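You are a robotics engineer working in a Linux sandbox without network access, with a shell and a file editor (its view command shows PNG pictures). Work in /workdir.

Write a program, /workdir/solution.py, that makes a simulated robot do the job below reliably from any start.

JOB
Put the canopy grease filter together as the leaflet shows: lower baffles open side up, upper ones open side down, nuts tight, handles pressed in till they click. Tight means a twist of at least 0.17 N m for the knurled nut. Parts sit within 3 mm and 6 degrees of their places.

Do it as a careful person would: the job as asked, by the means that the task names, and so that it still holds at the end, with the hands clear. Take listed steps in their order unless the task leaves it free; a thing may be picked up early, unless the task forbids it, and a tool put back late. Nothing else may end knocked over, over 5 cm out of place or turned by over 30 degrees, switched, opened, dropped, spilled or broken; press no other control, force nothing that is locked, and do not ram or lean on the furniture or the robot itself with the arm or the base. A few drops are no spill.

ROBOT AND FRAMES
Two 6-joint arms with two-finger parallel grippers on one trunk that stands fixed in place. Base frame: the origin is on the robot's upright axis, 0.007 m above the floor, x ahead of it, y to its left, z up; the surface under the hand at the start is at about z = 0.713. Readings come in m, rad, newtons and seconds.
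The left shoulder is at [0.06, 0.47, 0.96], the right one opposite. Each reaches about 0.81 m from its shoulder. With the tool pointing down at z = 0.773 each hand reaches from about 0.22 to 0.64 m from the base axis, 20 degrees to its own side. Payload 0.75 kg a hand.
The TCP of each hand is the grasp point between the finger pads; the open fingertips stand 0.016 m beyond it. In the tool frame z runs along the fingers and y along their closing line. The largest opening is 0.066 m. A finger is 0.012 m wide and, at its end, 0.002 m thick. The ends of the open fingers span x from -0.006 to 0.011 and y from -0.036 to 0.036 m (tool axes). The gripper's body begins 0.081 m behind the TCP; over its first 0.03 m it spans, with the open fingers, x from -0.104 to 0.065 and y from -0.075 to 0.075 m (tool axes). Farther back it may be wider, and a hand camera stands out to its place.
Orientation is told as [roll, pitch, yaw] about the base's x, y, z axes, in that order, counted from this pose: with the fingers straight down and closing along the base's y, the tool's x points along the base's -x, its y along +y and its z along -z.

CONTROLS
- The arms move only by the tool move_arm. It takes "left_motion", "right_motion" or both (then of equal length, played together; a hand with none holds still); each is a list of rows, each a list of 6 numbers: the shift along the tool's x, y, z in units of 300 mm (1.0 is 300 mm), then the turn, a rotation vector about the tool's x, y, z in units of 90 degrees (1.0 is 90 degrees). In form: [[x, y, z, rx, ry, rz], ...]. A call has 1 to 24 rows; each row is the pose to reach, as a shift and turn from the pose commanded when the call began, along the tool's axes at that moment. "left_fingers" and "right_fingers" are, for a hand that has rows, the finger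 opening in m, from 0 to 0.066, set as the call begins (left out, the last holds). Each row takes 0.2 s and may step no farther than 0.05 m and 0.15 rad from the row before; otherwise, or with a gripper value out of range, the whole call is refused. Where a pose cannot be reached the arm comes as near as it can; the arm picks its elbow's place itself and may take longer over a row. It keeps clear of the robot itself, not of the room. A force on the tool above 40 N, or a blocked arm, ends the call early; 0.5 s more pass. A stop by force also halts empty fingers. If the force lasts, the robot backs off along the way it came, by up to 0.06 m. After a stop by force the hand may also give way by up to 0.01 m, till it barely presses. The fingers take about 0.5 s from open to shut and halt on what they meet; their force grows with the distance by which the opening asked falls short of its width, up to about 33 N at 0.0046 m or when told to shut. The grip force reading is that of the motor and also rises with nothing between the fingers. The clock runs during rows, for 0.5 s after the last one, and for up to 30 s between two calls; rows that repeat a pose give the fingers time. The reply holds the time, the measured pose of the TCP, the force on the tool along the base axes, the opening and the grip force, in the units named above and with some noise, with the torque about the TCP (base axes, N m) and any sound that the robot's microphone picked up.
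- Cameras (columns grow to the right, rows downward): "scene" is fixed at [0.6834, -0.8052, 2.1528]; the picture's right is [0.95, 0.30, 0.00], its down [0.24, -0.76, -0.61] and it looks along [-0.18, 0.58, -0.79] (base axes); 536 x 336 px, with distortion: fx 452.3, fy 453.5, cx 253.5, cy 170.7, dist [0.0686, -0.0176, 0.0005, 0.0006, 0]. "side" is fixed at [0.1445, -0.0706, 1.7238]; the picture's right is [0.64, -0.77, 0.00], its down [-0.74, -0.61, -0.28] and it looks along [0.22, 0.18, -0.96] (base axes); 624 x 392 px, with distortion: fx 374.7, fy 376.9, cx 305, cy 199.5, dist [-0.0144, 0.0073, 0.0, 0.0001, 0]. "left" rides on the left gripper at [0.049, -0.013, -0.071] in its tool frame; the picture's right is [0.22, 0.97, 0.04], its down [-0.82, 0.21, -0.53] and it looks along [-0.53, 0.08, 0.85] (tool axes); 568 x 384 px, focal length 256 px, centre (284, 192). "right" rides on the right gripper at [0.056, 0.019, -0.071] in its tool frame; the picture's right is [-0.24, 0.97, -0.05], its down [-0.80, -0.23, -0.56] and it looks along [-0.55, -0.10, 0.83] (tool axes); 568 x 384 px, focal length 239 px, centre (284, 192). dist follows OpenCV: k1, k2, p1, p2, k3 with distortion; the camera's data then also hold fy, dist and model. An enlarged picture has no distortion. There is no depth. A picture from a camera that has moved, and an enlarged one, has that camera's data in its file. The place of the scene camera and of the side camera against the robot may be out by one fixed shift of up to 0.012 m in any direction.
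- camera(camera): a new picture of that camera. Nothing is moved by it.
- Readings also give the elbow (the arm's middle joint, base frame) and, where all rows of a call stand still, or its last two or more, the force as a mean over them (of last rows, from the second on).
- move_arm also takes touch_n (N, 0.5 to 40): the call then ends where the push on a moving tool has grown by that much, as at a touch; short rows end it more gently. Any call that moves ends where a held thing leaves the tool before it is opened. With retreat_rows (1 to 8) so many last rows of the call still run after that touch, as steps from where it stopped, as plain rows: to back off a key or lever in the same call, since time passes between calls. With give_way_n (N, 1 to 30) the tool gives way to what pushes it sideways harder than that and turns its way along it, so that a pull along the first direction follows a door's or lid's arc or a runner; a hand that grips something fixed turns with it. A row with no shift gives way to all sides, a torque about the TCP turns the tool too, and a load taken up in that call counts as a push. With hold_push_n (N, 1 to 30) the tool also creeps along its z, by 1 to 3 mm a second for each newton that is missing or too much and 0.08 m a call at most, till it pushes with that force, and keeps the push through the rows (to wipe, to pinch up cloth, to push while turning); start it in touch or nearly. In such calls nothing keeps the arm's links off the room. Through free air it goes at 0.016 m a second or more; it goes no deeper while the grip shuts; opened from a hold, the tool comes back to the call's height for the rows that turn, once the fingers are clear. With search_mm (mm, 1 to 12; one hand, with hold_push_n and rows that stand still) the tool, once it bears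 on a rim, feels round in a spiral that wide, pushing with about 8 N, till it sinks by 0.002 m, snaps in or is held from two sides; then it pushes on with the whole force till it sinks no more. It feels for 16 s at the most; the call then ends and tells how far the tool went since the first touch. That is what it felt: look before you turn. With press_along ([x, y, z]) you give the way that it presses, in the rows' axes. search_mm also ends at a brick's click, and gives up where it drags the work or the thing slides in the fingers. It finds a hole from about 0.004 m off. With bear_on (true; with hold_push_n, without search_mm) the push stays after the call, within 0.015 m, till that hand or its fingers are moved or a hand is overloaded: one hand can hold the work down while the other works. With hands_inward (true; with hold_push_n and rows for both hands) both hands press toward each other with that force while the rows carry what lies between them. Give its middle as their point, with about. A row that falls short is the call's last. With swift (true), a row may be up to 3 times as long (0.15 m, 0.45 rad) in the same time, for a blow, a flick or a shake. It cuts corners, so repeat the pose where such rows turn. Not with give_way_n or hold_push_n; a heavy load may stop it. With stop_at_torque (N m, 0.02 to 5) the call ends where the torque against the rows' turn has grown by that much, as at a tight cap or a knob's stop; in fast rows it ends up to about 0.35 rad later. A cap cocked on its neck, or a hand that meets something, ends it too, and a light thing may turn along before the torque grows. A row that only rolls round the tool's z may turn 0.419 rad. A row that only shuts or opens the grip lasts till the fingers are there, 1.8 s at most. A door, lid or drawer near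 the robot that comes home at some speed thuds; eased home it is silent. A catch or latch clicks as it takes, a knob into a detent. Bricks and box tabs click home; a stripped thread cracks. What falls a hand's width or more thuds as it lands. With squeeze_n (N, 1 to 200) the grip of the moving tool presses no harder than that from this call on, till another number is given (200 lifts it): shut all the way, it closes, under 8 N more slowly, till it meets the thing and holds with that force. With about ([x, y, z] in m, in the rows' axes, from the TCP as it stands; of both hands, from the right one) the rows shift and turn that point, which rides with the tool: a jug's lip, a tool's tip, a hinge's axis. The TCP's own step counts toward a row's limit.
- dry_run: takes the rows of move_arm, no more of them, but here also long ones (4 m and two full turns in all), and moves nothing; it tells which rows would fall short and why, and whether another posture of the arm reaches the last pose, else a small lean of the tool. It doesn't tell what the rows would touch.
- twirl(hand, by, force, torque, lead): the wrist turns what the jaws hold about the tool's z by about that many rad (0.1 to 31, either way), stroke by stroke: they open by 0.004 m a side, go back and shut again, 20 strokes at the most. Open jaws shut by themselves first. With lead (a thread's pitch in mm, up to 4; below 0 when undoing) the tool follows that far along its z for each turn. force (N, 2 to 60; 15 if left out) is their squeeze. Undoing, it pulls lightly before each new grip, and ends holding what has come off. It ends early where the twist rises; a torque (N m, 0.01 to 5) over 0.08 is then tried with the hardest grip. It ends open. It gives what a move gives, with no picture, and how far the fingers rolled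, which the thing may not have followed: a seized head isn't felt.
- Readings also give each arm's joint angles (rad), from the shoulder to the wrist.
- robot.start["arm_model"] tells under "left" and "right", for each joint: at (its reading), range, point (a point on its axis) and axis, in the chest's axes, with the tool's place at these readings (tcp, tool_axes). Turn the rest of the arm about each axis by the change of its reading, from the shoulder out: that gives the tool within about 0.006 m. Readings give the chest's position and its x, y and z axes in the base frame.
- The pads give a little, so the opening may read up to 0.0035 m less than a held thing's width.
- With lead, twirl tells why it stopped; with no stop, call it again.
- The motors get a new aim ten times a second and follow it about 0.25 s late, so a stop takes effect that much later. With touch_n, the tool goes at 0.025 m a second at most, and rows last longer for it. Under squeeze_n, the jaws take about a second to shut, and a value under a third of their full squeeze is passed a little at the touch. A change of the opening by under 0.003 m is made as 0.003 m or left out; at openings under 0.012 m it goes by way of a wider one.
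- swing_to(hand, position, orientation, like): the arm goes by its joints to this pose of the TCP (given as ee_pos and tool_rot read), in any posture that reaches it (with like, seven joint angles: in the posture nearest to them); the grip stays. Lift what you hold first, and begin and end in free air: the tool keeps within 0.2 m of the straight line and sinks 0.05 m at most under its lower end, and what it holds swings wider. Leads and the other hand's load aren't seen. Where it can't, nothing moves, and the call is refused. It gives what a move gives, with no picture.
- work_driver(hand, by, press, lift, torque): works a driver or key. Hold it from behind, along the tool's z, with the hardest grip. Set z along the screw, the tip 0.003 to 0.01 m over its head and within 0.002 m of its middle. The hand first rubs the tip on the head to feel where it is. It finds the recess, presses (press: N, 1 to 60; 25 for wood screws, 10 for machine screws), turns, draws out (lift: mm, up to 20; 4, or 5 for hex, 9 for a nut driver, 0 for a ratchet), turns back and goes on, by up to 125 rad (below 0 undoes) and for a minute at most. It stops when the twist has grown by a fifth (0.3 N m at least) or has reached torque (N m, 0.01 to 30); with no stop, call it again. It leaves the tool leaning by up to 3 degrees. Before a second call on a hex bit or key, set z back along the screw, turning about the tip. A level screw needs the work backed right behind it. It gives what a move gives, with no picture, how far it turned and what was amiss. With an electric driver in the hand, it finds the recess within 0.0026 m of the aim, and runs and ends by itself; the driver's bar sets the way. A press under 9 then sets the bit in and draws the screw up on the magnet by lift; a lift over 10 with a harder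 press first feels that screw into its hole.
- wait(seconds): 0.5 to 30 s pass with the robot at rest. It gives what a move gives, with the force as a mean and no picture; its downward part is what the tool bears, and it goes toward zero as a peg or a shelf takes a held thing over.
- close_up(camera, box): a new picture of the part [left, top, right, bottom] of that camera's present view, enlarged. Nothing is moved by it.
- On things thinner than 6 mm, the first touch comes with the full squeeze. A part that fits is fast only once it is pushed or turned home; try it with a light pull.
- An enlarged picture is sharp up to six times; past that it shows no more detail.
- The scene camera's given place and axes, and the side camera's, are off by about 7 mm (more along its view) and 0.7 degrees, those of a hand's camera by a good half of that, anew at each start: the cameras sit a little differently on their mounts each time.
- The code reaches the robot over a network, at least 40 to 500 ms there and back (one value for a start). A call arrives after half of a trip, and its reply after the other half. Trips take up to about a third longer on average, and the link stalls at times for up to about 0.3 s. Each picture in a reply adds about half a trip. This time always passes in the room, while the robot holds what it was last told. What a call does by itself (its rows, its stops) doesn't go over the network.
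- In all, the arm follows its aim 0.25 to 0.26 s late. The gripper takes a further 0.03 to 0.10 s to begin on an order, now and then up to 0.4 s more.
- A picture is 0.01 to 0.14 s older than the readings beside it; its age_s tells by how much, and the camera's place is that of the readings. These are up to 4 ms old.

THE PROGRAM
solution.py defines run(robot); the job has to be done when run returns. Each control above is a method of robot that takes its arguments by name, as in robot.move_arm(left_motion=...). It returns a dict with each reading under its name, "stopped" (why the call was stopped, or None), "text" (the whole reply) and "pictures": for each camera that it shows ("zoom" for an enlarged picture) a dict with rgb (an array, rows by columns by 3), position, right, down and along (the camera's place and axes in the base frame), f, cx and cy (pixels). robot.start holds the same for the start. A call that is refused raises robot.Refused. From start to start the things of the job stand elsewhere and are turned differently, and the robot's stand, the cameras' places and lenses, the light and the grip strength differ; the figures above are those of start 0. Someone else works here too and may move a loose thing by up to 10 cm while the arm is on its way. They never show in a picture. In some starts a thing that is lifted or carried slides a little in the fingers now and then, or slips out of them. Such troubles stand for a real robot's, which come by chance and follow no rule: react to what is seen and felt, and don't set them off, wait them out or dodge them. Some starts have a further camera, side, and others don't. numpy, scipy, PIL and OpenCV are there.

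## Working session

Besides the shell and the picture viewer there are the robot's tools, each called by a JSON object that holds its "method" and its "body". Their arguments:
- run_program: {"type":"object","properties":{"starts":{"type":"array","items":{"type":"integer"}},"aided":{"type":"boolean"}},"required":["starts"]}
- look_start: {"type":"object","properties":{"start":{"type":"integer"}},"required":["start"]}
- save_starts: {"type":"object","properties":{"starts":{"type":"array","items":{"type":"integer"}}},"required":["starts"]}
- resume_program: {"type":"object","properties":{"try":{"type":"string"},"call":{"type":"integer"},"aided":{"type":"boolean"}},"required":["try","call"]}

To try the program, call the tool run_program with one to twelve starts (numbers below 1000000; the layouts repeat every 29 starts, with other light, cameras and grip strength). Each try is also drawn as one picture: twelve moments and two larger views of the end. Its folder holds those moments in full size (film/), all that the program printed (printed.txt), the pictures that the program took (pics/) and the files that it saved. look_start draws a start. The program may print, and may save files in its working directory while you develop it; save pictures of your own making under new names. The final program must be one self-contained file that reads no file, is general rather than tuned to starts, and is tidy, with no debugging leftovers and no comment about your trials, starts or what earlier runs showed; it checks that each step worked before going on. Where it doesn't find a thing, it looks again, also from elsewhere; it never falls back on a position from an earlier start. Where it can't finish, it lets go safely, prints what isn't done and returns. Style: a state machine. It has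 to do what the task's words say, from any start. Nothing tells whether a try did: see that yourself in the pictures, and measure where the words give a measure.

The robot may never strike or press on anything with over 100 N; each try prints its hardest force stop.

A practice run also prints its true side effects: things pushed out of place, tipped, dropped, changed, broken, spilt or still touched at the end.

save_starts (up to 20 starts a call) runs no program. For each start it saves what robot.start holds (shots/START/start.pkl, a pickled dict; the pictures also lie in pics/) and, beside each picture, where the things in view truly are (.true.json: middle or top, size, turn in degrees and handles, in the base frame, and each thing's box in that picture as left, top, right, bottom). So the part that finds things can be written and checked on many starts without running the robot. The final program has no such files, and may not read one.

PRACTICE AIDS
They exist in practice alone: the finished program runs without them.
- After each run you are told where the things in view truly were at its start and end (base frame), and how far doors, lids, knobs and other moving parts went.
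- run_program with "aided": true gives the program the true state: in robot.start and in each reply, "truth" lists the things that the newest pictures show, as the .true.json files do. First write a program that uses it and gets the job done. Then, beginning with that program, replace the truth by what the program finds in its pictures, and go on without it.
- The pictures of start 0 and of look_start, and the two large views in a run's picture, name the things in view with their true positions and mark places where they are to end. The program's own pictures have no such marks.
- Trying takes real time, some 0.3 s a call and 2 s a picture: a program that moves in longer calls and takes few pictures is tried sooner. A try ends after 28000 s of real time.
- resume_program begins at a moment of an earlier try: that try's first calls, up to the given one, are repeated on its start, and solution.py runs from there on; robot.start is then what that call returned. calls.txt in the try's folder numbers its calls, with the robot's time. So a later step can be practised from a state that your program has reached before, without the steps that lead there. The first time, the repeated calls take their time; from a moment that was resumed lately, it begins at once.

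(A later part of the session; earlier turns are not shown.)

```bash
cd /workdir && ls && cat mk.sh && wc -l src/*.py && cat src/90_job.py
```

```text
dev_head.py
dev_tail.py
dims.pkl
e0.py
e10.py
e3.py
e4.py
e5.py
e6.py
e7.py
e8.py
e9.py
ed.py
fitdims.py
g.sh
lb.sh
lg.sh
lib0.py
lp.sh
mk.sh
mkx.sh
mont.py
old
pics
resume.txt
runs
shots
show.py
showlog.py
solution.py
src
start0
sv.py
t13.py
t14.py
t15.py
t16.py
t17.py
t18.py
t19.py
t20.py
t21.py
t22.py
t23.py
t24.py
t25.py
t26.py
t27.py
t28.py
t29.py
t30.py
t31.py
t32.py
t33.py
t34.py
t35.py
t36.py
tmp
xarm.py
xbase.py
xcalls.py
xck.py
xcrop.py
xdims.py
xdrop.py
xdry.py
xfr.py
xh.py
xhd.py
xhf.py
xhl.py
xin.py
xkin.py
xld.py
xnd.py
xnut.py
xnut2.py
xpl.py
xplot.py
xrev.py
xsn.py
xtxt.py
xv.py
cat dev_head.py src/*.py dev_tail.py e0.py "$@" > solution.py
   127 src/10_geom.py
   139 src/20_shape.py
    99 src/30_parts.py
   315 src/40_vision.py
   218 src/50_find.py
   304 src/55_table.py
   309 src/60_arm.py
   183 src/70_survey.py
   285 src/75_plan.py
   118 src/80_handle.py
   344 src/85_fit.py
   273 src/90_job.py
  2714 total


# ---------------------------------------------------------------------------
# The job, as a state machine. Each state is a method that returns the next.
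# ---------------------------------------------------------------------------

MOST_SETBACKS, MOST_MOVES = 12, 40


def facing(part, step):
    """1 if a part lies as the step wants it, 0 on its side, -1 the other way up."""
    return face_up(part) @ step.seats[0][2, :3]


def needs_turning(part, step):
    return facing(part, step) < (0 if part.kind == "handle" else 1)


class Job(Fitter):
    def __init__(self, robot):
        super().__init__(robot)
        self.step = self.arm = self.part = self.seat = None
        self.setbacks = self.moves = 0

    def free_seats(self, step):
        return np.array([seat for seat in step.seats
                         if all(norm(seat[:3, 3] - taken[:3, 3]) > 3 * MM for taken in self.table.fitted.values())])

    def goals(self, step):
        """The poses in the frame at which a part of this step may be let go."""
        return pose(step.release * UP) @ turned_seats(step.kind, self.free_seats(step))

    def entered_seat(self, part):
        """The free seat in which a part lies, or into which it only has to be turned or pressed."""
        seats = turned_seats(part.kind, self.free_seats(self.step)) if self.step and part.kind == self.step.kind else []
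        return next((seat for seat in seats if self.has_entered(part, seat, self.step)), None)

    def wanted(self):
        """The loose parts that the present step can use; of the baffles, those that need the least turning."""
        parts = self.table.of_kind(self.step.kind)
        if self.step.kind != "baffle":
            return parts
        best = max([facing(part, self.step) for part in parts] + [0 if self.table.missing("baffle") else -1])
        return [part for part in parts if facing(part, self.step) == best]

    def onward(self, arm, part, grasps):
        """For each grasp, what it costs to go on with the part: to turn it over, or to bring it to a seat."""
        step = next((step for step in STEPS if step.kind == part.kind and len(self.free_seats(step))), None)
        if step is None:
            return np.zeros(len(grasps))
        if needs_turning(part, step):
            return np.where(tilts(part, grasps, step.seats[0][2, :3]).any(1), 0, np.inf)
        return self.seat_efforts(arm, part, grasps, self.goals(step)).min(0)

    def prepare(self):
        self.find_frame()
        self.calibrate()
        self.survey()
        return self.choose

    def choose(self):
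        table = self.table
        table.set_frame(table.frame.pose)
        self.step = next((step for step in STEPS if len(self.free_seats(step))), None)
        self.moves += 1
        if self.moves > MOST_MOVES:
            return self.finish
        if self.step is None:
            return self.verify
        for part in table.parts:
            if self.entered_seat(part) is not None:
                self.part, self.seat = part, self.entered_seat(part)
                return self.regrip if part.kind in ("nut", "handle") else self.inspect
        parts = self.wanted()
        strays = [part for part in table.parts if table.beside_frame(part.core).min() < 0]
        if strays and not set(strays) & set(parts):
            self.part = min(strays, key=lambda part: part.kind != "block")
            return self.clear
        if self.step.kind in ("comb", "strip") and self.moves < 5:
            for self.part in table.of_kind("nut"):
                if self.cramped(self.part) and np.isfinite(self.best_grasp(self.part)[0]):
                    return self.clear
        if self.step.kind == "nut" and not any(self.can_turn(arm, table.frame.pose @ self.goals(self.step)).any() for arm in self.arms):
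            return self.pull_frame
        parts = [part for part in parts if part in strays] or parts
        if not parts:
            raise Trouble(f"there is no part left for the {self.step.name}")
        costs = np.array([np.inf if self.piled_on(part) else self.best_grasp(part, self.onward)[0] for part in parts])
        hardest_first = self.step.kind in ("nut", "handle")
        self.part = parts[np.where(np.isfinite(costs), -costs if hardest_first else costs, 100 + RANDOM.random(len(parts))).argmin()]
        return self.fetch if np.isfinite(costs.min()) else self.make_room

    def make_room(self):
        """Frees a part that no hand can take: drags it, or moves what is in the way."""
        blocked = self.part
        for self.part in self.piled_on(blocked) + [blocked] + self.obstacles(blocked):
            if not self.piled_on(self.part) and np.isfinite(self.best_grasp(self.part)[0]):
                return self.clear
            cost, *how = self.best_drag(self.part)
            print('== drag', self.part.kind, self.part.middle[:2], cost)  #dev
            if np.isfinite(cost):
                self.drag(self.part, *how)
                return self.review
        self.part = blocked
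        self.misses.append(blocked.pose)
        raise (Rethink if len(self.misses) <= 4 else Trouble)(f"no hand can get at the {blocked.kind}")

    def clear(self):
        cost, arm, grasp = self.best_grasp(self.part, self.aside_efforts)
        print('== clear', self.part.kind, cost)  #dev
        if self.piled_on(self.part) or not np.isfinite(cost):
            return self.make_room
        self.take(arm, self.part, grasp)
        self.lift(arm)
        self.put_down(arm, self.best_spot(arm, self.onward))
        return self.review if self.part.kind == "handle" else self.choose

    def pull_frame(self):
        table = self.table
        arm, baffle, grasp, shift, in_the_way = self.best_pull(self.free_seats(self.step))
        print('== pull', arm.name, shift / MM, [p.kind for p in in_the_way])  #dev
        if in_the_way:
            self.part = min(in_the_way, key=lambda part: part.kind != "block")
            return self.clear
        self.part = table.frame
        self.check_frame(self.hover(arm, baffle.pose @ grasp))
        self.grip(arm, baffle, grasp)
        start = arm.pose
        arm.move(shifted(start, shift - MM * UP), pace=0.006, rest=1)
        table.set_frame(arm.pose @ inv(start) @ table.frame.pose)
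        self.let_go(arm)
        self.check_frame(self.look_at(table.frame.skin, arms=[arm]), doubt=spread([3, 3, 0.7], [0.2, 0.2, 3]))
        return self.choose

    def fetch(self):
        cost, self.arm, grasp = self.best_grasp(self.part, self.onward)
        print('== fetch', self.step.name, round(cost, 2), self.arm.name, self.part.middle[:2], apply(grasp, TIP) / MM, grasp[:3, 2])  #dev
        self.take(self.arm, self.part, grasp)
        self.lift(self.arm)
        return self.turn_over if needs_turning(self.part, self.step) else self.bring

    def change_grip(self):
        """Puts the part down where it can be taken in a better way."""
        self.put_down(self.arm, self.best_spot(self.arm, self.onward))
        return self.choose

    def turn_over(self):
        tilt = tilts(self.part, self.arm.grasp[None], self.step.seats[0][2, :3])[0]
        print('== turn', face_up(self.part), tilt)  #dev
        if not tilt.any():
            return self.change_grip
        self.put_down(self.arm, self.best_spot(self.arm, up=tilt))
        return self.review

    def bring(self):
        arm, step, goals = self.arm, self.step, self.goals(self.step)
        places = self.table.frame.pose @ goals
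        cost = self.seat_efforts(arm, arm.load, arm.grasp[None], goals)[:, 0]
        cost += 0.1 * np.abs(arm.inverse(places @ arm.grasp) - arm.joints).max(1)
        cost += 3 * norm(places[:, :3, 3] - arm.tip) if step.kind == "nut" else -0.5 * norm(places[:, :3, 3] - arm.shoulder)
        if not np.isfinite(cost.min()):
            return self.change_grip
        self.seat = raised(goals[cost.argmin()], -step.release)
        ways = {"baffle": self.lay_baffle, "nut": self.start_nut, "handle": self.set_handle}
        ways.get(step.kind, self.thread_on)(arm, self.seat, step)
        if step.kind == "nut" or step.kind == "handle" and abs(apply(arm.grasp, TIP)[0]) < 15 * MM:
            return self.fasten
        self.let_go(arm)
        return self.inspect

    def inspect(self):
        """Looks from three sides how the part lies that was let go in the frame."""
        DEV['tag'] = 'inspect'  #dev
        views = self.look_round(self.part.skin, [], 3, self.arm and [self.arm])
        if not self.lies_in_seat(self.part, self.seat, self.step, views):
            raise Trouble(f"the {self.part.kind} does not lie in its seat")
        return self.regrip if self.part.kind == "handle" else self.tick_off

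    def regrip(self):
        """Takes hold of a nut or handle that stands in its seat but isn't fast yet."""
        part = self.part
        cost, self.arm, grasp = self.best_grasp(part)
        if not np.isfinite(cost):
            raise Trouble(f"the {part.kind} can't be reached in its seat")
        self.take(self.arm, part, grasp)
        return self.fasten

    def fasten(self):
        if self.part.kind == "nut":
            self.tighten(self.arm, self.part, self.seat)
        else:
            self.click_in(self.arm, self.seat, self.step)
        self.let_go(self.arm)
        return self.tick_off

    def tick_off(self):
        self.table.parts.remove(self.part)
        self.table.fitted[self.part] = self.seat
        self.setbacks = self.moves = 0
        self.misses.clear()
        return self.choose

    def verify(self):
        """Looks whether all nuts and handles are still in their seats; any that isn't is done again."""
        table = self.table
        DEV['tag'] = 'verify'  #dev
        views = self.look_round(table.frame.skin, [], 5)
        for step in STEPS[-2:]:
            for part, seat in list(table.fitted.items()):
                if part.kind == step.kind and not self.lies_in_seat(part, seat, step, views):
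                    del table.fitted[part]
                    table.parts.append(part)
                    self.step, self.part = step, part
                    raise Trouble(f"a {part.kind} is not in its seat")
        return self.finish

    def after(self, trouble):
        """The state to go on with when a step has not worked."""
        print(f"Setback: {trouble}")
        if isinstance(trouble, Rethink):
            return self.change_grip if self.arm and self.arm.load else self.choose
        self.setbacks += 1
        if self.setbacks > MOST_SETBACKS + 3:
            return self.report
        return self.free_hands if self.table.area is not None or self.setbacks > 3 else self.prepare

    def free_hands(self):
        for arm in self.arms:
            if arm.load and self.entered_seat(arm.load) is None:
                arm.rise(15 * MM)
                try:
                    spot = self.best_spot(arm)
                except Trouble:
                    self.unload(arm)
                else:
                    self.put_down(arm, spot)
            elif arm.tip[2] < self.table.level + 0.1:
                self.let_go(arm)
        return self.review if self.setbacks <= MOST_SETBACKS and self.table.area is not None else self.finish

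    def guesses(self):
        """Where a part may be without having fallen: where it was left, in a free seat, or on its way into one."""
        step = self.step or STEPS[0]
        guesses = [Body(step.kind, self.table.frame.pose @ place) for seat in self.free_seats(step) for place in perches(step, seat)]
        return guesses + [Body(self.part.kind, self.part.pose)] if self.part else guesses

    def review(self):
        """Looks anew at how things lie, round the last part worked on and then ever farther out."""
        table, views, part = self.table, [], self.part or self.table.frame
        if part in table.parts:
            table.parts.remove(part)
        points = grid(WORK_LOW + [0.015, 0.04], WORK_HIGH - 0.04, table.level + 0.02, 0.03)
        points = points[table.room(points) > 0]
        apart = norm((points[:, None] - part.skin)[..., :2]).min(1)
        DEV['tag'] = 'review'  #dev
        for stage, reach in enumerate((0.05, 0.13, 0.25, 1, 1)):
            near = points[apart < apart.min() + reach]
            self.sweep(views, near, self.arms, 5 + int(5 * reach), 2.5)
            print('review', reach, len(views))  #dev
            table.update(views, near.min(0)[:2] - 0.06, near.max(0)[:2] + 0.06, self.guesses(), 0.07 * (reach < 1))
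            if not any(map(table.missing, KIT)) and stage >= self.setbacks // 3:
                break
        self.check_faces(views)
        return self.choose

    def finish(self):
        for arm in self.arms:
            self.park(arm)
        return self.report

    def report(self):
        undone = [f"{len(self.free_seats(step))} of the {step.name}" for step in STEPS if len(self.free_seats(step))]
        print("Not done: " + ", ".join(undone) if undone else "The filter is put together.")
```

```bash
cd /workdir && cat dev_head.py dev_tail.py e0.py e5.py e6.py 2>/dev/null | head -300; ls src
```

```text
import os
os.environ['OPENBLAS_NUM_THREADS'] = '1'
import builtins, pickle, time, traceback
import numpy as np
np.set_printoptions(precision=2, suppress=True, linewidth=200)
SC = np.array([.001] * 3 + [np.pi / 180] * 3)
DEV = dict(n=0, log=None, view=None, bodies=lambda: [], snaps=[], calls=[])
def print(*a):
    if DEV['log'] is None: return builtins.print(*a)
    builtins.print(DEV['n'], *a, file=DEV['log'], flush=True)


class Proxy:
    def __init__(s, robot):
        DEV['robot'] = robot
    def __getattr__(s, name):
        if name.startswith('__'): raise AttributeError(name)
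        f = getattr(DEV['robot'], name)
        if name in ('start', 'Refused'): return f
        def call(**kw):
            snap()
            r = f(**kw); DEV['n'] += 1
            DEV['calls'].append((DEV['n'], name, kw, {k: v for k, v in r.items() if k != 'pictures'}))
            extra = [l for l in r['text'].split('\n')[1:] if not l.startswith(('left_', 'right_', 'chest', 't:', 'left joint', 'right joint'))]
            if name != 'close_up' and (r['stopped'] or 'heard' in r): print('  <', name, (r['stopped'] or '')[:75], r.get('heard', ''))
            return r
        return call
_close_up = close_up
def close_up(*a):
    DEV['view'] = v = _close_up(*a); v.n = DEV['n']; return v
def snap():
    v = DEV['view']
    if v is not None:
        DEV['snaps'].append(dict(n=v.n, pose=v.pose, free=np.packbits(v.free[::4, ::4], 1), cam=v.arm.name if hasattr(v, 'arm') else 'fixed', bodies=[(b.kind, b.pose) for b in DEV['bodies']()], tag=DEV.get('tag')))
    DEV['view'] = None
def dump():
    pickle.dump(dict(snaps=DEV['snaps'], calls=DEV['calls'], data=DEV.get('data')), open('rec.pkl', 'wb'))
def run(robot):
    DEV['log'] = open('log.txt', 'w'); t = time.time()
    try: main(Proxy(robot))
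    except Exception:
        print(traceback.format_exc()); builtins.print(traceback.format_exc()[-350:])
    snap(); dump(); builtins.print('calls', DEV['n'], 'real', int(time.time() - t), 'cpu', int(time.process_time()))
RESUME = None
def checkpoint(J, state):
    J.views = []
    for a in J.arms: a.masks = {}; a.lens.rgb = a.lens.tone = None
    keep = [(b, b.shape) for b in J.table.bodies]
    for b, _ in keep: b.shape = None
    os.makedirs('ck', exist_ok=True)
    class P(pickle.Pickler):
        def persistent_id(s, o):
            if isinstance(o, type) and o.__name__ in globals() and globals()[o.__name__] is o and o.__module__ == Job.__module__: return o.__name__
    import gzip
    P(gzip.open('ck/%d.pkl' % (DEV['n'] + DEV.get('n0', 0)), 'wb', 1)).dump((J, state.__name__))
    for b, s in keep: b.shape = s
def restore(f):
    import gzip
    class U(pickle.Unpickler):
        def persistent_load(s, n): return type('S', (), dict(__new__=lambda c, *a: object.__new__(c))) if n == 'Step' else globals()[n]
    J, name = U(gzip.open(f)).load()
    for b in J.table.bodies + [J.part or J.table.frame]: b.shape = SHAPES[b.kind]; b.__dict__.setdefault('reliefs', {}); b.__dict__.setdefault('clicked', False)
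    J.__dict__.setdefault('misses', [])
    DEV['J'] = J
    J.step = next((s for s in STEPS if len(J.free_seats(s))), None)
    for a in J.arms: a.__dict__.setdefault('sounds', [])
    DEV['bodies'] = lambda: J.table.bodies; DEV['n0'] = int(f.split('/')[-1][:-4])
    return J, getattr(J, name)
def begin(robot):
    if robot.start['t'] > 1: return restore(open('/workdir/resume.txt').read().strip())
    J = DEV['J'] = Job(robot); return J, J.prepare
def st(arm, t=''):
    r = arm.reply; n = arm.name
    print(t, 'tip', apply(inv(DEV['J'].table.frame.pose) @ arm.pose, [0, 0, .016]) / MM, 'F', r[n + '_ft_force'], 'T', r[n + '_wrist_torque'], 'w', r[n + '_grip_width'], r[n + '_grip_force'], 'roll', round(arm.readings[5], 2))
def begin(robot):
    if robot.start['t'] > 1:
        best = None
        for f in open('/workdir/resume.txt').read().split():
            J, s = restore(f)
            d = sum(norm(a.forward(a.readings)[:3, 3] - robot.start[a.name + '_ee_pos']) for a in J.arms)
            if best is None or d < best[0]: best = d, f
        print('resume', best)
        return restore(best[1])
    J = DEV['J'] = Job(robot); return J, J.prepare
def loosen_test(J, arm, nut, seat, friction):
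    if not DEV.get('loosen'): return
    DEV['loosen'] -= 1
    J.regrip_nut(arm, nut, seat, 0.8 * TIP[0])
    for sign, count in ((1, 30), (-1, 8)):
        T = []; q = arm.joints[5]
        for k in range(count):
            arm.roll(0.05 if sign > 0 else -0.02); T.append((arm.twist, arm.joints[5] - q))
        print('test', sign, np.array(T).T)
    J.pull_tight(arm, friction)
MORE = 2
def main(robot):
    J, state = begin(robot)
    J.__dict__.setdefault('setbacks', 0); J.__dict__.setdefault('moves', 0); J.views = J.views or []
    out = []; stop = len(J.table.fitted) + MORE if robot.start["t"] > 1 else 99
    while state:
        try: state = state()
        except (Trouble, robot.Refused) as t:
            out.append('%d %s' % (DEV['n'], ('DROP ' + J.part.kind) if 'slipped' in str(t) else str(t)[4:44])); state = J.after(t)
            if len(out) > 24 or J.setbacks > 7 or len(J.table.fitted) >= stop: state = J.report
        if len(J.table.fitted) >= stop and state and state.__name__ == 'choose': state = J.finish
        if state and state.__name__ in ('choose', 'review'): snap(); checkpoint(J, state)
    builtins.print('; '.join(out)); builtins.print('FITTED', len(J.table.fitted))
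DEV['loosen'] = 1
10_geom.py
20_shape.py
30_parts.py
40_vision.py
50_find.py
55_table.py
60_arm.py
70_survey.py
75_plan.py
80_handle.py
85_fit.py
90_job.py
```

```bash
cd /workdir && cat src/85_fit.py src/80_handle.py
```

```text
# ---------------------------------------------------------------------------
# Fitting one part into the frame.
# ---------------------------------------------------------------------------

FULL_ROLL = 2.8
THREAD_PITCH = 1 * MM
TIGHT = 0.17
SLIGHT_DOUBT = spread([0.6, 0.6, 0.4], [0.1, 0.1, 0.25])
TO_AND_FRO = np.array([np.sin(k * 8 * np.pi / 23) * rot_z(k * np.pi / 23)[:, 0] for k in range(1, 24)])


class Fitter(Handler):
    def sees_frame(self, view, guide=None, doubt=spread([2.5, 2.5, 0.7], [0.2, 0.2, 0.9])):
        """Finds where the assembly stands as seen from this view, and most exactly the guide in it; tells if it shows."""
        table, before = self.table, self.table.frame.pose
        unknown = Unknown(table.assembly, doubt)
        share, count = locate([view], table.assembly, unknown, table.parts, 500)
        fine = Unknown(table.assembly, spread(0.5, [0.1, 0.1, 0.2]))
        fit([view], [guide or table.frame], [fine], table.bodies, (2, 1, 0.7))
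        print('frame', round(share, 2), count, unknown.total / SC, fine.total / SC, np.array(agreement([view], [guide or table.frame], table.bodies)))  #dev
        if share > 0.36 and count > 60:
            return True
        table.set_frame(before)
        return False

    def check_frame(self, view, **options):
        if not self.sees_frame(view, **options):
            raise Trouble("the frame is not where it was")

    def look_round(self, points, views, count, arms=None):
        """Adds views of these points from other sides, and makes all agree on where the assembly stands."""
        frame, relative = self.table.frame, []
        for k in range(count):
            if k == len(views):
                views.append(self.look_at(points, arms=arms, heights=(0.1, 0.16), earlier=views))
            self.table.set_frame(frame.pose)
            self.check_frame(views[k])
            relative.append(inv(frame.pose) @ views[k].pose)
        self.table.set_frame(frame.pose)
        for view, place in zip(views, relative):
            view.pose = frame.pose @ place
        return views

    def find_perch(self, part, seat, step, views):
        """Finds which of the ways in which a long part may lie over this seat the views bear out best, and how well."""
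        frame, bodies = self.table.frame, [*self.table.assembly, part]
        for view in views:
            locate([view], bodies, Unknown(view, spread([2.5, 2.5, 1], [0.3, 0.3, 0.9]), part.middle), self.table.parts, 500)
        cameras, results = [view.pose for view in views], []
        seated, *others = frame.pose @ perches(step, seat)
        others.sort(key=lambda place: -likeness(views, Body(part.kind, place), self.table.assembly, 2.0))
        for part.pose in [seated, *others[:6]]:
            for view, camera in zip(views, cameras):
                view.pose = camera
            unknowns = [Unknown(part, spread([0.6, 0.6, 0.2], [1, 0.05, 0.2], part.pose[:3, :3]))]
            fit(views, bodies, unknowns + [Unknown(view, spread(1, 0.4), part.middle) for view in views], (), (2.5, 1.5, 1), 7.0)
            share = agreement(views, [part], bodies)[0]
            results.append((share + 2 * agreement(views, self.table.assembly, bodies)[0], share, part.pose))
        print('perch', np.array([r[0] for r in results]) - results[0][0])  #dev
        _, share, part.pose = max(results, key=lambda result: result[0])
        return share

    def lies_in_seat(self, part, seat, step, views):
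        """Finds how a part lies that should be in this seat; tells whether it is."""
        part.pose = self.table.frame.pose @ seat
        if part.kind in ("nut", "handle"):
            doubt = spread([0.8, 0.5, 2], [0.5, 0.5, 0.1] if part.kind == "nut" else [2, 0.7, 0.2], part.pose[:3, :3])
            share, _ = locate(views, [part], Unknown(part, doubt), self.table.bodies, 500)
        else:
            share = self.find_perch(part, seat, step, views)
        print('inspect', part.kind, round(share, 2), 0, self.misfit(part, seat).ravel() / MM, round(part.pose[2, 1] / DEG, 1))  #dev
        return share > (0.36 if part.kind == "nut" else 0.48) and self.has_entered(part, seat, step)

    def has_entered(self, part, seat, step):
        misfit = self.misfit(part, seat)
        return norm(misfit[:, :2]).max() < 3 * MM and misfit[:, 2].max() < step.allowance and part.pose[2, 2] * seat[2, 2] > 0.98

    def misfit(self, part, seat):
        """For each end of a part, how far it is from its seat, along the frame's axes."""
        ends = np.outer(SIDES, [part.shape.high[0] * (part.kind != "nut"), 0, 0])
        return apply(inv(self.table.frame.pose) @ part.pose, ends) - apply(seat, ends)

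    def look_past(self, arm, place, targets):
        """Goes to the pose nearest to this one from which the load hides none of one of these groups of points."""
        shifts = grid((-0.13, -0.13), (0.13, 0.13), 0, 0.015)
        lens = copy.copy(arm.lens)
        lens.pose, lens.free = place @ arm.mount, arm.unmasked(arm.lens, arm.opening)
        back = arm.grasp @ inv(place)
        points = targets - shifts[:, None, None]
        seen = lens.shows(lens.project(points), 25)
        seen &= ~arm.load.shape.hides(apply(back, points.reshape(-1, 3)), apply(back, lens.pose[:3, 3])).reshape(seen.shape)
        cost = (20 * (1 - seen.mean(2)) + 30 * norm(points - lens.pose[:3, 3]).mean(2)).min(1) + 20 * norm(shifts)
        cost += self.effort(arm, pose(shifts) @ place, arm.load, 8 * MM)
        cost[self.table.room(apply(inv(back), arm.load.shape.corners) + shifts[:, None]).min(1) < 10 * MM] = np.inf
        self.travel(arm, shifted(place, shifts[cost.argmin()] * np.isfinite(cost.min())))
        DEV['tag'] = 'past'  #dev
        return arm.look()

    def line_up(self, arm, **options):
        """Finds the load and the assembly in one picture."""
        DEV['tag'] = 'over'  #dev
        view = arm.look()
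        self.check_load(arm, view)
        self.check_frame(view, **options)

    def height_over(self, arm, seat):
        """Looks how far over the seat the higher end of the load is."""
        print('lower', DEV['settle'], self.misfit(arm.load, seat).ravel() / MM, arm.push)  #dev
        DEV['tag'] = 'in'  #dev
        self.check_load(arm, arm.look())
        print('   in', self.misfit(arm.load, seat).ravel() / MM)  #dev
        return self.misfit(arm.load, seat)[:, 2].max()

    def lay_baffle(self, arm, seat, step):
        """Dips one end of the baffle between its guides, slides it to the wall and lowers the other."""
        part, frame = arm.load, self.table.frame
        half, low = part.shape.high[0], step.entry / 4
        slope = (step.entry + 7 * MM - low) / (2 * half)
        stages = [(5, step.entry + 5 * MM, slope), (5, low, slope), (-2, low, slope), (-3.5, low, 0), (0, step.release, 0)]
        ways = []
        for end in SIDES:
            hinge = pose([end * half, 0, apply(seat, part.shape.corners)[:, 2].min()])
            ways.append([hinge @ pose([-end * back * MM, 0, height], rot_y(end * tilt)) @ inv(hinge) @ seat
                         for back, height, tilt in stages])
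        first, *rest = min(ways, key=lambda way: self.effort(arm, frame.pose @ way[2:3] @ arm.grasp, part, 0)[0])
        self.travel(arm, frame.pose @ raised(first, 8 * MM) @ arm.grasp)
        for _ in range(4):
            self.line_up(arm)
            arm.move(frame.pose @ first @ arm.grasp, pace=0.006, rest=1)
            arm.settle(frame.pose @ first @ arm.grasp, (1.5, 1.5), apply(inv(arm.pose), part.core[[0, -1]]))
            arm.move(*frame.pose @ rest @ arm.grasp, pace=0.003, rest=1)
            if self.height_over(arm, seat) < step.release + 5 * MM:
                return
            arm.move(raised(arm.pose, step.entry), frame.pose @ raised(first, 8 * MM) @ arm.grasp, pace=0.008, rest=1)
        raise Trouble("the baffle does not go in")

    def find_holes(self, arm, seat, step):
        """Bears down lightly and, if need be, stirs; tells whether both ends have gone on."""
        touch = self.table.frame.pose @ raised(seat, step.entry - MM) @ arm.grasp
        arm.touch_down(touch, 5 * MM)
        for radius in (0, 2 * MM, 3.2 * MM):
            if radius:
                arm.move(*arm.dipped(pose(radius * TO_AND_FRO) @ touch, 5 * MM), rest=1)
            if self.height_over(arm, seat) < step.entry - 2.5 * MM:
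                return True
            if np.ptp(self.misfit(arm.load, seat)[:, 2]) > 10 * MM:
                break
        return False

    def sink(self, arm, seat, step):
        """Takes the load down the studs. If it catches on the way, it is jiggled between loose fingers."""
        frame = self.table.frame
        for height in np.arange(step.release, step.entry - 9 * MM, 7 * MM)[::-1]:
            arm.move(frame.pose @ raised(seat, height) @ arm.grasp, pace=0.004, rest=1)
            print('sink', self.misfit(arm.load, seat).ravel() / MM, arm.push)  #dev
            reached = self.misfit(arm.load, seat)[:, 2].mean()
            if reached > height + 5 * MM or arm.push > BEARING:
                break
        place = frame.pose @ raised(seat, max(reached, step.release)) @ arm.grasp
        arm.move(place, rest=3, fingers=arm.opening + 3.5 * MM)
        if reached > 2 * step.release:
            arm.move(*pose(3.5 * MM * TO_AND_FRO) @ place, rest=1)

    def thread_on(self, arm, seat, step):
        """Lowers a comb or strip over its two studs."""
        frame, part = self.table.frame, arm.load
        studs = np.array([[(end * STUD_Y + x, y, step.entry / MM) for x in (-12, 12) for y in (-12, 0, 12)] for end in SIDES]) * MM
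        for _ in range(4):
            self.table.set_frame(frame.pose)
            above = frame.pose @ raised(seat, step.entry + 16 * MM) @ arm.grasp
            self.check_frame(self.look_past(arm, above, apply(frame.pose @ seat, studs)))
            arm.move(*self.route(arm, frame.pose @ raised(seat, step.entry + 12 * MM) @ arm.grasp), rest=1)
            self.line_up(arm, doubt=SLIGHT_DOUBT)
            if self.find_holes(arm, seat, step):
                return self.sink(arm, seat, step)
            arm.rise(step.entry + 10 * MM - self.misfit(part, seat)[:, 2].min())
            if arm.leeway(frame.pose @ raised(seat, step.release) @ arm.grasp) < 0:
                break
        raise Trouble(f"the {part.kind} does not go on")

    def find_pins(self, arm, seat, strip):
        """Finds the held handle from its own hand's picture and the idle hand's, which shows pins and holes."""
        table, handle = self.table, arm.load
        fingers = Body("fingers", arm.pose, finger_shape(arm.opening, FINGER))
        DEV['tag'] = 'pins'  #dev
        own = arm.look()
        seen = self.sees_frame(own, strip)
        field = np.array(list(itertools.product((-70, 0, 70), (-40, 0, 40), (-20, 45)))) * MM
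        side = self.watch(self.other(arm), apply(table.frame.pose @ seat, field))
        share, _ = locate([side], table.assembly, Unknown(side, spread(6, 0.5), handle.middle), [handle, fingers])
        print('  side', round(share, 2), _)  #dev
        if share < 0.4 and not seen:
            raise Trouble("the frame is not where it was")
        if share < 0.4:
            return self.check_load(arm, own)
        fit([side], [strip], [Unknown(side, spread(0.5, 0.1), handle.middle)], [*table.bodies, fingers], (2, 1, 0.7))
        results = []
        for scale in (0.25, 1, 2):
            handle.pose = arm.pose @ inv(arm.grasp)
            unknown = Unknown(handle, scale ** 2 * spread([2.5, 0.8, 2.5], [6, 6, 1.5], arm.pose[:3, :3]), arm.tip)
            results.append((locate([own, side], [handle], unknown, [strip, fingers], 3000, 3)[0], handle.pose))
            if results[-1][0] > 0.78 - 0.1 * scale:
                break
        share, place = max(results, key=lambda result: result[0])
        if share < 0.4:
            return self.check_load(arm, own)
        print('  pins', np.array([r[0] for r in results]), step_between(np.eye(4), arm.grasp @ inv(arm.pose) @ place) / SC, (apply(inv(table.frame.pose @ seat) @ place, np.array([[-35, 0, -6.6], [35, 0, -6.6]]) * MM) / MM - [[-35, 0, 0], [35, 0, 0]]).ravel())  #dev
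        handle.pose, arm.grasp = place, inv(place) @ arm.pose

    def set_handle(self, arm, seat, step):
        """Sets the pins down on the strip, corrected each time by what they missed their holes by, till they go in."""
        frame, fitted, handle = self.table.frame, self.table.fitted, arm.load
        strip = min((body for body in fitted if body.kind == "strip"), key=lambda body: norm((fitted[body] - seat)[:3, 3]))
        self.travel(arm, frame.pose @ raised(seat, step.entry + 12 * MM) @ arm.grasp)
        self.find_pins(arm, seat, strip)
        drift = np.zeros(6)
        for attempt in range(9):
            scatter = attempt * RANDOM.normal(size=6) * [0.1 * MM, 0.1 * MM, 0, 0, 0, 0.1 * DEG]
            touch = frame.pose @ stepped(raised(seat, step.entry), scatter - drift) @ arm.grasp
            if arm.leeway(touch) < 0:
                break
            arm.touch_down(touch, 5 * MM)
            self.find_pins(arm, seat, strip)
            misfit = self.misfit(handle, seat)
            if np.clip(step.entry - misfit[:, 2].max() + 0.3 * MM, 0, 2.5 * MM) > max(norm(misfit[:, :2]).max(), 0.7 * MM):
                return
            drift += np.clip(step_between(seat, inv(frame.pose) @ handle.pose), -0.03, 0.03) * [0.5, 0.5, 0, 0, 0, 0.5]
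            drift[:2] = np.clip(drift[:2], -2.5 * MM, 2.5 * MM)
        raise Trouble("the handle's pins don't find their holes")

    def start_nut(self, arm, seat, step):
        """Sets the nut on its stud, turns it, and tries with a light pull whether the thread has taken."""
        frame, nut = self.table.frame, arm.load

        def over(height):
            tool = pose(apply(frame.pose, seat[:3, 3]), DOWN)
            tool = tool @ pose(rotation=rot_z(-FULL_ROLL - arm.inverse(tool)[5]))
            return shifted(tool, height * UP - tool[:3, :3] @ inv(arm.grasp)[:3, 3])

        self.travel(arm, over(step.entry + 24 * MM))
        for _ in range(4):
            DEV['tag'] = 'over'  #dev
            self.check_frame(arm.look())
            view = arm.look(apply(frame.pose, seat[:3, 3]) + 20 * MM * UP, 2.0)
            self.check_load(arm, view)
            self.check_frame(view, doubt=spread(0.4, 0.1))
            if not centred(arm.grasp[None])[0]:
                raise Rethink("the nut sits askew in the fingers")
            arm.touch_down(over(step.entry), 4.5 * MM)
            print('on', DEV['settle'], self.misfit(nut, seat)[0] / MM, arm.push)  #dev
            arm.roll(2 * FULL_ROLL)
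            print('rolled', self.misfit(nut, seat)[0] / MM)  #dev
            at_rest = arm.pose
            arm.move(arm.dipped(at_rest, -8 * MM), pace=0.004, rest=1)
            print('pulled', self.misfit(nut, seat)[0] / MM, arm.push)  #dev
            DEV['tag'] = 'in'  #dev
            view = arm.look(nut.middle, 1.5)
            self.check_load(arm, view)
            self.check_frame(view)
            print('seen', self.misfit(nut, seat)[0] / MM)  #dev
            *aside, height = self.misfit(nut, seat)[0]
            if norm(aside) < 5 * MM and height < step.allowance:
                return arm.move(at_rest)
            arm.roll(-FULL_ROLL - 0.1 - arm.joints[5])
            arm.move(raised(arm.pose, 10 * MM), over(step.entry + 24 * MM), pace=0.005, rest=1)
        raise Trouble("the nut does not take the thread")

    def regrip_nut(self, arm, nut, seat, aside=0.0):
        """Opens the hand, turns it back and takes the nut again, so far aside of the tool's axis."""
        frame = self.table.frame
        arm.move(raised(arm.pose, MM), rest=1, fingers=34 * MM)
        arm.roll(-FULL_ROLL - arm.joints[5])
        DEV['tag'] = 'nut'  #dev
        view = arm.look(nut.middle, 1.5)
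        self.check_frame(view, doubt=spread([1.5, 1.5, 0.4], [0.1, 0.1, 0.7]))
        stud = apply(frame.pose, seat[:3, 3])[:2]
        nut.pose = pose([*stud, nut.pose[2, 3]])
        unknown = Unknown(nut, spread(1.2, 0.1))
        share, _ = locate([view], [nut], unknown, tries=500)
        sight = nut.middle - view.pose[:3, 3]
        nut.pose = shifted(nut.pose, 0.6 * sight * ((stud - nut.pose[:2, 3]) @ sight[:2]) / (sight[:2] @ sight[:2]))
        print('nut', round(share, 2), unknown.total[:3] / MM, self.misfit(nut, seat)[0] / MM)  #dev
        if share < 0.4:
            raise Trouble("the nut is not on its stud")
        place = pose(nut.pose[:3, 3] + (TIP[2] + 4.5 * MM) * UP, levelled(arm.pose[:3, :3])) @ pose([-aside, 0, 0])
        arm.settle(place, (1, 1.2), tries=3)
        arm.move(rest=1, fingers=0)
        if abs(arm.opening - 22 * MM) > 2.5 * MM:
            raise Trouble("the nut is not between the fingers")

    def pull_tight(self, arm, friction):
        """Turns on in small steps; tells whether the twist has risen well past what is asked."""
        twists = []
        while arm.joints[5] < FULL_ROLL + 0.1 and len(twists) < 20:
            arm.roll(0.035)
            twists.append(arm.twist - friction)
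            if np.greater(twists, 1.55 * TIGHT).sum() > 1 or np.greater(twists, 1.2 * TIGHT).sum() > 5:
                print('tight', np.array(twists), friction, arm.opening)  #dev
                return True
        print('loose', np.array(twists), friction)  #dev
        return False

    def tighten(self, arm, nut, seat):
        """Runs the nut down stroke by stroke, slowly toward the end, and pulls it tight in the middle of the pads."""
        arm.load, frictions = None, []
        for _ in range(16):
            self.regrip_nut(arm, nut, seat)
            turns_left = self.misfit(nut, seat)[0, 2] / THREAD_PITCH
            arm.roll(0.2)
            frictions.append(arm.twist)
            friction = np.clip(np.median(frictions), 0.05, 0.15)
            if arm.twist > friction + 0.1 or arm.roll(2 * FULL_ROLL - 0.2, 0.4 if turns_left > 1.2 else 0.12, stop_at_torque=0.1):
                self.regrip_nut(arm, nut, seat, 0.8 * TIP[0])
                if self.pull_tight(arm, friction):
                    loosen_test(self, arm, nut, seat, friction)  #dev
                    if min(turns_left, self.misfit(nut, seat)[0, 2] / THREAD_PITCH) > 3:
                        raise Trouble("the nut binds before it is down")
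                    return
            else:
                nut.pose = raised(nut.pose, -0.8 * THREAD_PITCH)
        raise Trouble("the nut does not come tight")

    def press(self, arm):
        """Presses down harder and harder till something snaps in; tells whether it did."""
        start = place = arm.pose
        while not arm.load.clicked:
            if arm.push > 33 or start[2, 3] - place[2, 3] > 40 * MM:
                arm.move(start, pace=0.006)
                return False
            place = shifted(place, (start - arm.pose)[:3, 3] * [0.7, 0.7, 0] - 2.5 * MM * UP)
            arm.move(place, pace=0.002, rest=1)
            st(arm, arm.load.clicked)  #dev
        arm.move(raised(start, -MM), pace=0.006)
        return True

    def click_in(self, arm, seat, step):
        for _ in range(3):
            if self.press(arm):
                return
            self.lift(arm)
            self.set_handle(arm, seat, step)
        raise Trouble("the handle does not click")


# ---------------------------------------------------------------------------
# Handling one part: taking it and putting it down.
# ---------------------------------------------------------------------------

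class Handler(Planner):
    def hover(self, arm, place):
        """Looks at what the fingers would take at this pose, from just over it."""
        self.travel(arm, raised(place, 45 * MM * place[2, 2] ** 2), fingers=WIDE_OPEN)
        DEV['tag'] = 'pick'  #dev
        return arm.look()

    def grip(self, arm, part, grasp):
        width = width_in(part, grasp)
        place = part.pose @ grasp
        room = self.table.clearance(place, width, self.with_riders(part))
        gap = np.clip(room / 2, 1.5 * MM, min(6 * MM, (WIDE_OPEN - width) / 2))
        above = raised(place, part.top_near(apply(place, TIP)) - apply(place, TIP)[2] + 8 * MM)
        arm.move(above, pace=0.012, rest=1, fingers=width + 2 * gap)
        arm.settle(above, (min(gap / MM / 2, 1 if part.kind == "nut" else 2), 3))
        a = DEV['settle']  #dev
        arm.move(place, pace=0.006, rest=1)
        arm.settle(place, (1 if part.kind in ("nut", "handle") else 3, 1), tries=3)
        self.misses.append(place)
        if arm.miss(place, [TIP]).max() > 5 * MM:
            print('missed', step_between(place, arm.pose) / SC, arm.push)  #dev
            raise Trouble(f"the fingers don't get round the {part.kind}")
        arm.move(rest=1, fingers=0)
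        print('take', arm.name, part.kind, 'room', round(room / MM, 1), a, DEV['settle'], 'w', arm.opening / MM, arm.push, step_between(place, arm.pose) / SC)  #dev
        if not -4.5 * MM < arm.opening - width < 2.5 * MM:
            arm.move(rest=1, fingers=arm.opening + 2 * gap)
            raise Trouble(f"the {part.kind} is not between the fingers")
        self.misses.pop()
        across = place[:3, 1]
        arm.grasp = inv(shifted(part.pose, across * (across @ (arm.tip - apply(place, TIP))))) @ arm.pose

    def take(self, arm, part, grasp):
        view = self.hover(arm, part.pose @ grasp)
        if not self.table.confirm(part, [view]):
            self.misses.append(part.pose @ grasp)
            raise Trouble(f"the {part.kind} is not where it was")
        if part.kind == "nut" and abs(part.pose[2, 2]) > 0.95 and self.table.shows_collar(view, part) == part.upright:
            part.pose = flipped(part)
            raise Rethink("the nut lies on its other face")
        if not np.isfinite(self.effort(arm, (part.pose @ grasp)[None], part, 1.5 * MM, play=0)[0]):
            raise Rethink(f"the {part.kind} can't be taken that way")
        self.grip(arm, part, grasp)
        part.riders = {rider: inv(part.pose) @ rider.pose for rider in self.with_riders(part)[1:]}
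        arm.load = part

    def lift(self, arm):
        arm.rise(25 * MM)
        arm.load.clicked = False
        self.check_load(arm, arm.look())

    def find_load(self, arm, view):
        """Finds how the part sits in the fingers: as before, unless the view clearly shows that it slid."""
        part, before, results = arm.load, arm.grasp, []
        for handicap, shift, twist, enough in ((0, [1, 0.3, 0.4], [0.5, 0.4, 0.3], 0.9), (0.06, [3, 0.4, 2.5], [3, 4, 1], 0.55),
                                               (0.12, [10, 0.6, 4], [5, 12, 2], 0)):
            part.pose = arm.pose @ inv(before)
            doubt = spread(shift, np.multiply(twist, 0.3 if part.kind in ("nut", "handle") else 1), arm.pose[:3, :3])
            share, _ = locate([view], [part], Unknown(part, doubt, arm.tip), part.riders, 300 * shift[0] + 200)
            ends = 0.35 * likeness([view], part, ()) if part.kind == "baffle" else 0
            results.append((share - handicap, ends, part.pose))
            if share > enough:
                break
        share, _, place = max(results, key=lambda result: result[0] + result[1])
        part.move_to(place if share > 0.35 else arm.pose @ inv(before))
        arm.grasp = inv(part.pose) @ arm.pose
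        print('load', np.array([r[0] for r in results]), _, step_between(np.eye(4), before @ inv(arm.grasp)) / SC)  #dev
        return share > 0.25

    def check_load(self, arm, view):
        if not self.find_load(arm, view):
            raise Trouble(f"the {arm.load.kind} does not show in the fingers")

    def let_go(self, arm):
        arm.load = None
        arm.move(rest=2, fingers=max(arm.opening + 10 * MM, 20 * MM))
        arm.rise(35 * MM, -arm.pose[:3, 2])

    def put_down(self, arm, spot):
        part = arm.load
        self.travel(arm, raised(spot @ arm.grasp, 14 * MM))
        DEV['tag'] = 'put'  #dev
        self.find_load(arm, arm.look())
        arm.settle(raised(spot @ arm.grasp, 12 * MM), (3, 2.5))
        arm.move(spot @ arm.grasp, pace=0.005, rest=1)
        arm.settle(spot @ arm.grasp, (5, 2), tries=1)
        part.move_to(pose([*part.pose[:2, 3], spot[2, 3]], spot[:3, :3]))
        self.let_go(arm)

    def drag(self, part, arm, place, shift):
        """Bears lightly on a part with the shut fingertips and slides it."""
        bearing = inv(part.pose) @ place
        self.misses.append(place)
        if not self.table.confirm(part, [self.hover(arm, place)]):
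            raise Trouble(f"the {part.kind} is not where it was")
        place = part.pose @ bearing
        arm.move(raised(place, 16 * MM), pace=0.012, rest=1, fingers=0)
        depth = min(4 + 3 * len(self.misses), 13) * MM
        arm.touch_down(place, depth)
        start = arm.tip
        arm.move(arm.dipped(shifted(place, shift), depth), pace=0.004, rest=1)
        print('dragged', shift / MM, (arm.tip - start) / MM, arm.push)  #dev
        part.pose = shifted(part.pose, (arm.tip - start) * [1, 1, 0])
        arm.rise(35 * MM)

    def unload(self, arm):
        """Lowers the load onto whatever is under it and lets go."""
        drops = np.arange(0, 0.3, 2 * MM)
        points = arm.load.skin - drops[:, None, None] * UP
        room = np.minimum(self.table.distance(points, [arm.load, *arm.load.riders]), points[..., 2] - self.table.level)
        arm.load = None
        arm.move(raised(arm.pose, -drops[(room.min(1) < 2 * MM).argmax()]), pace=0.006, rest=1)
        self.let_go(arm)
```

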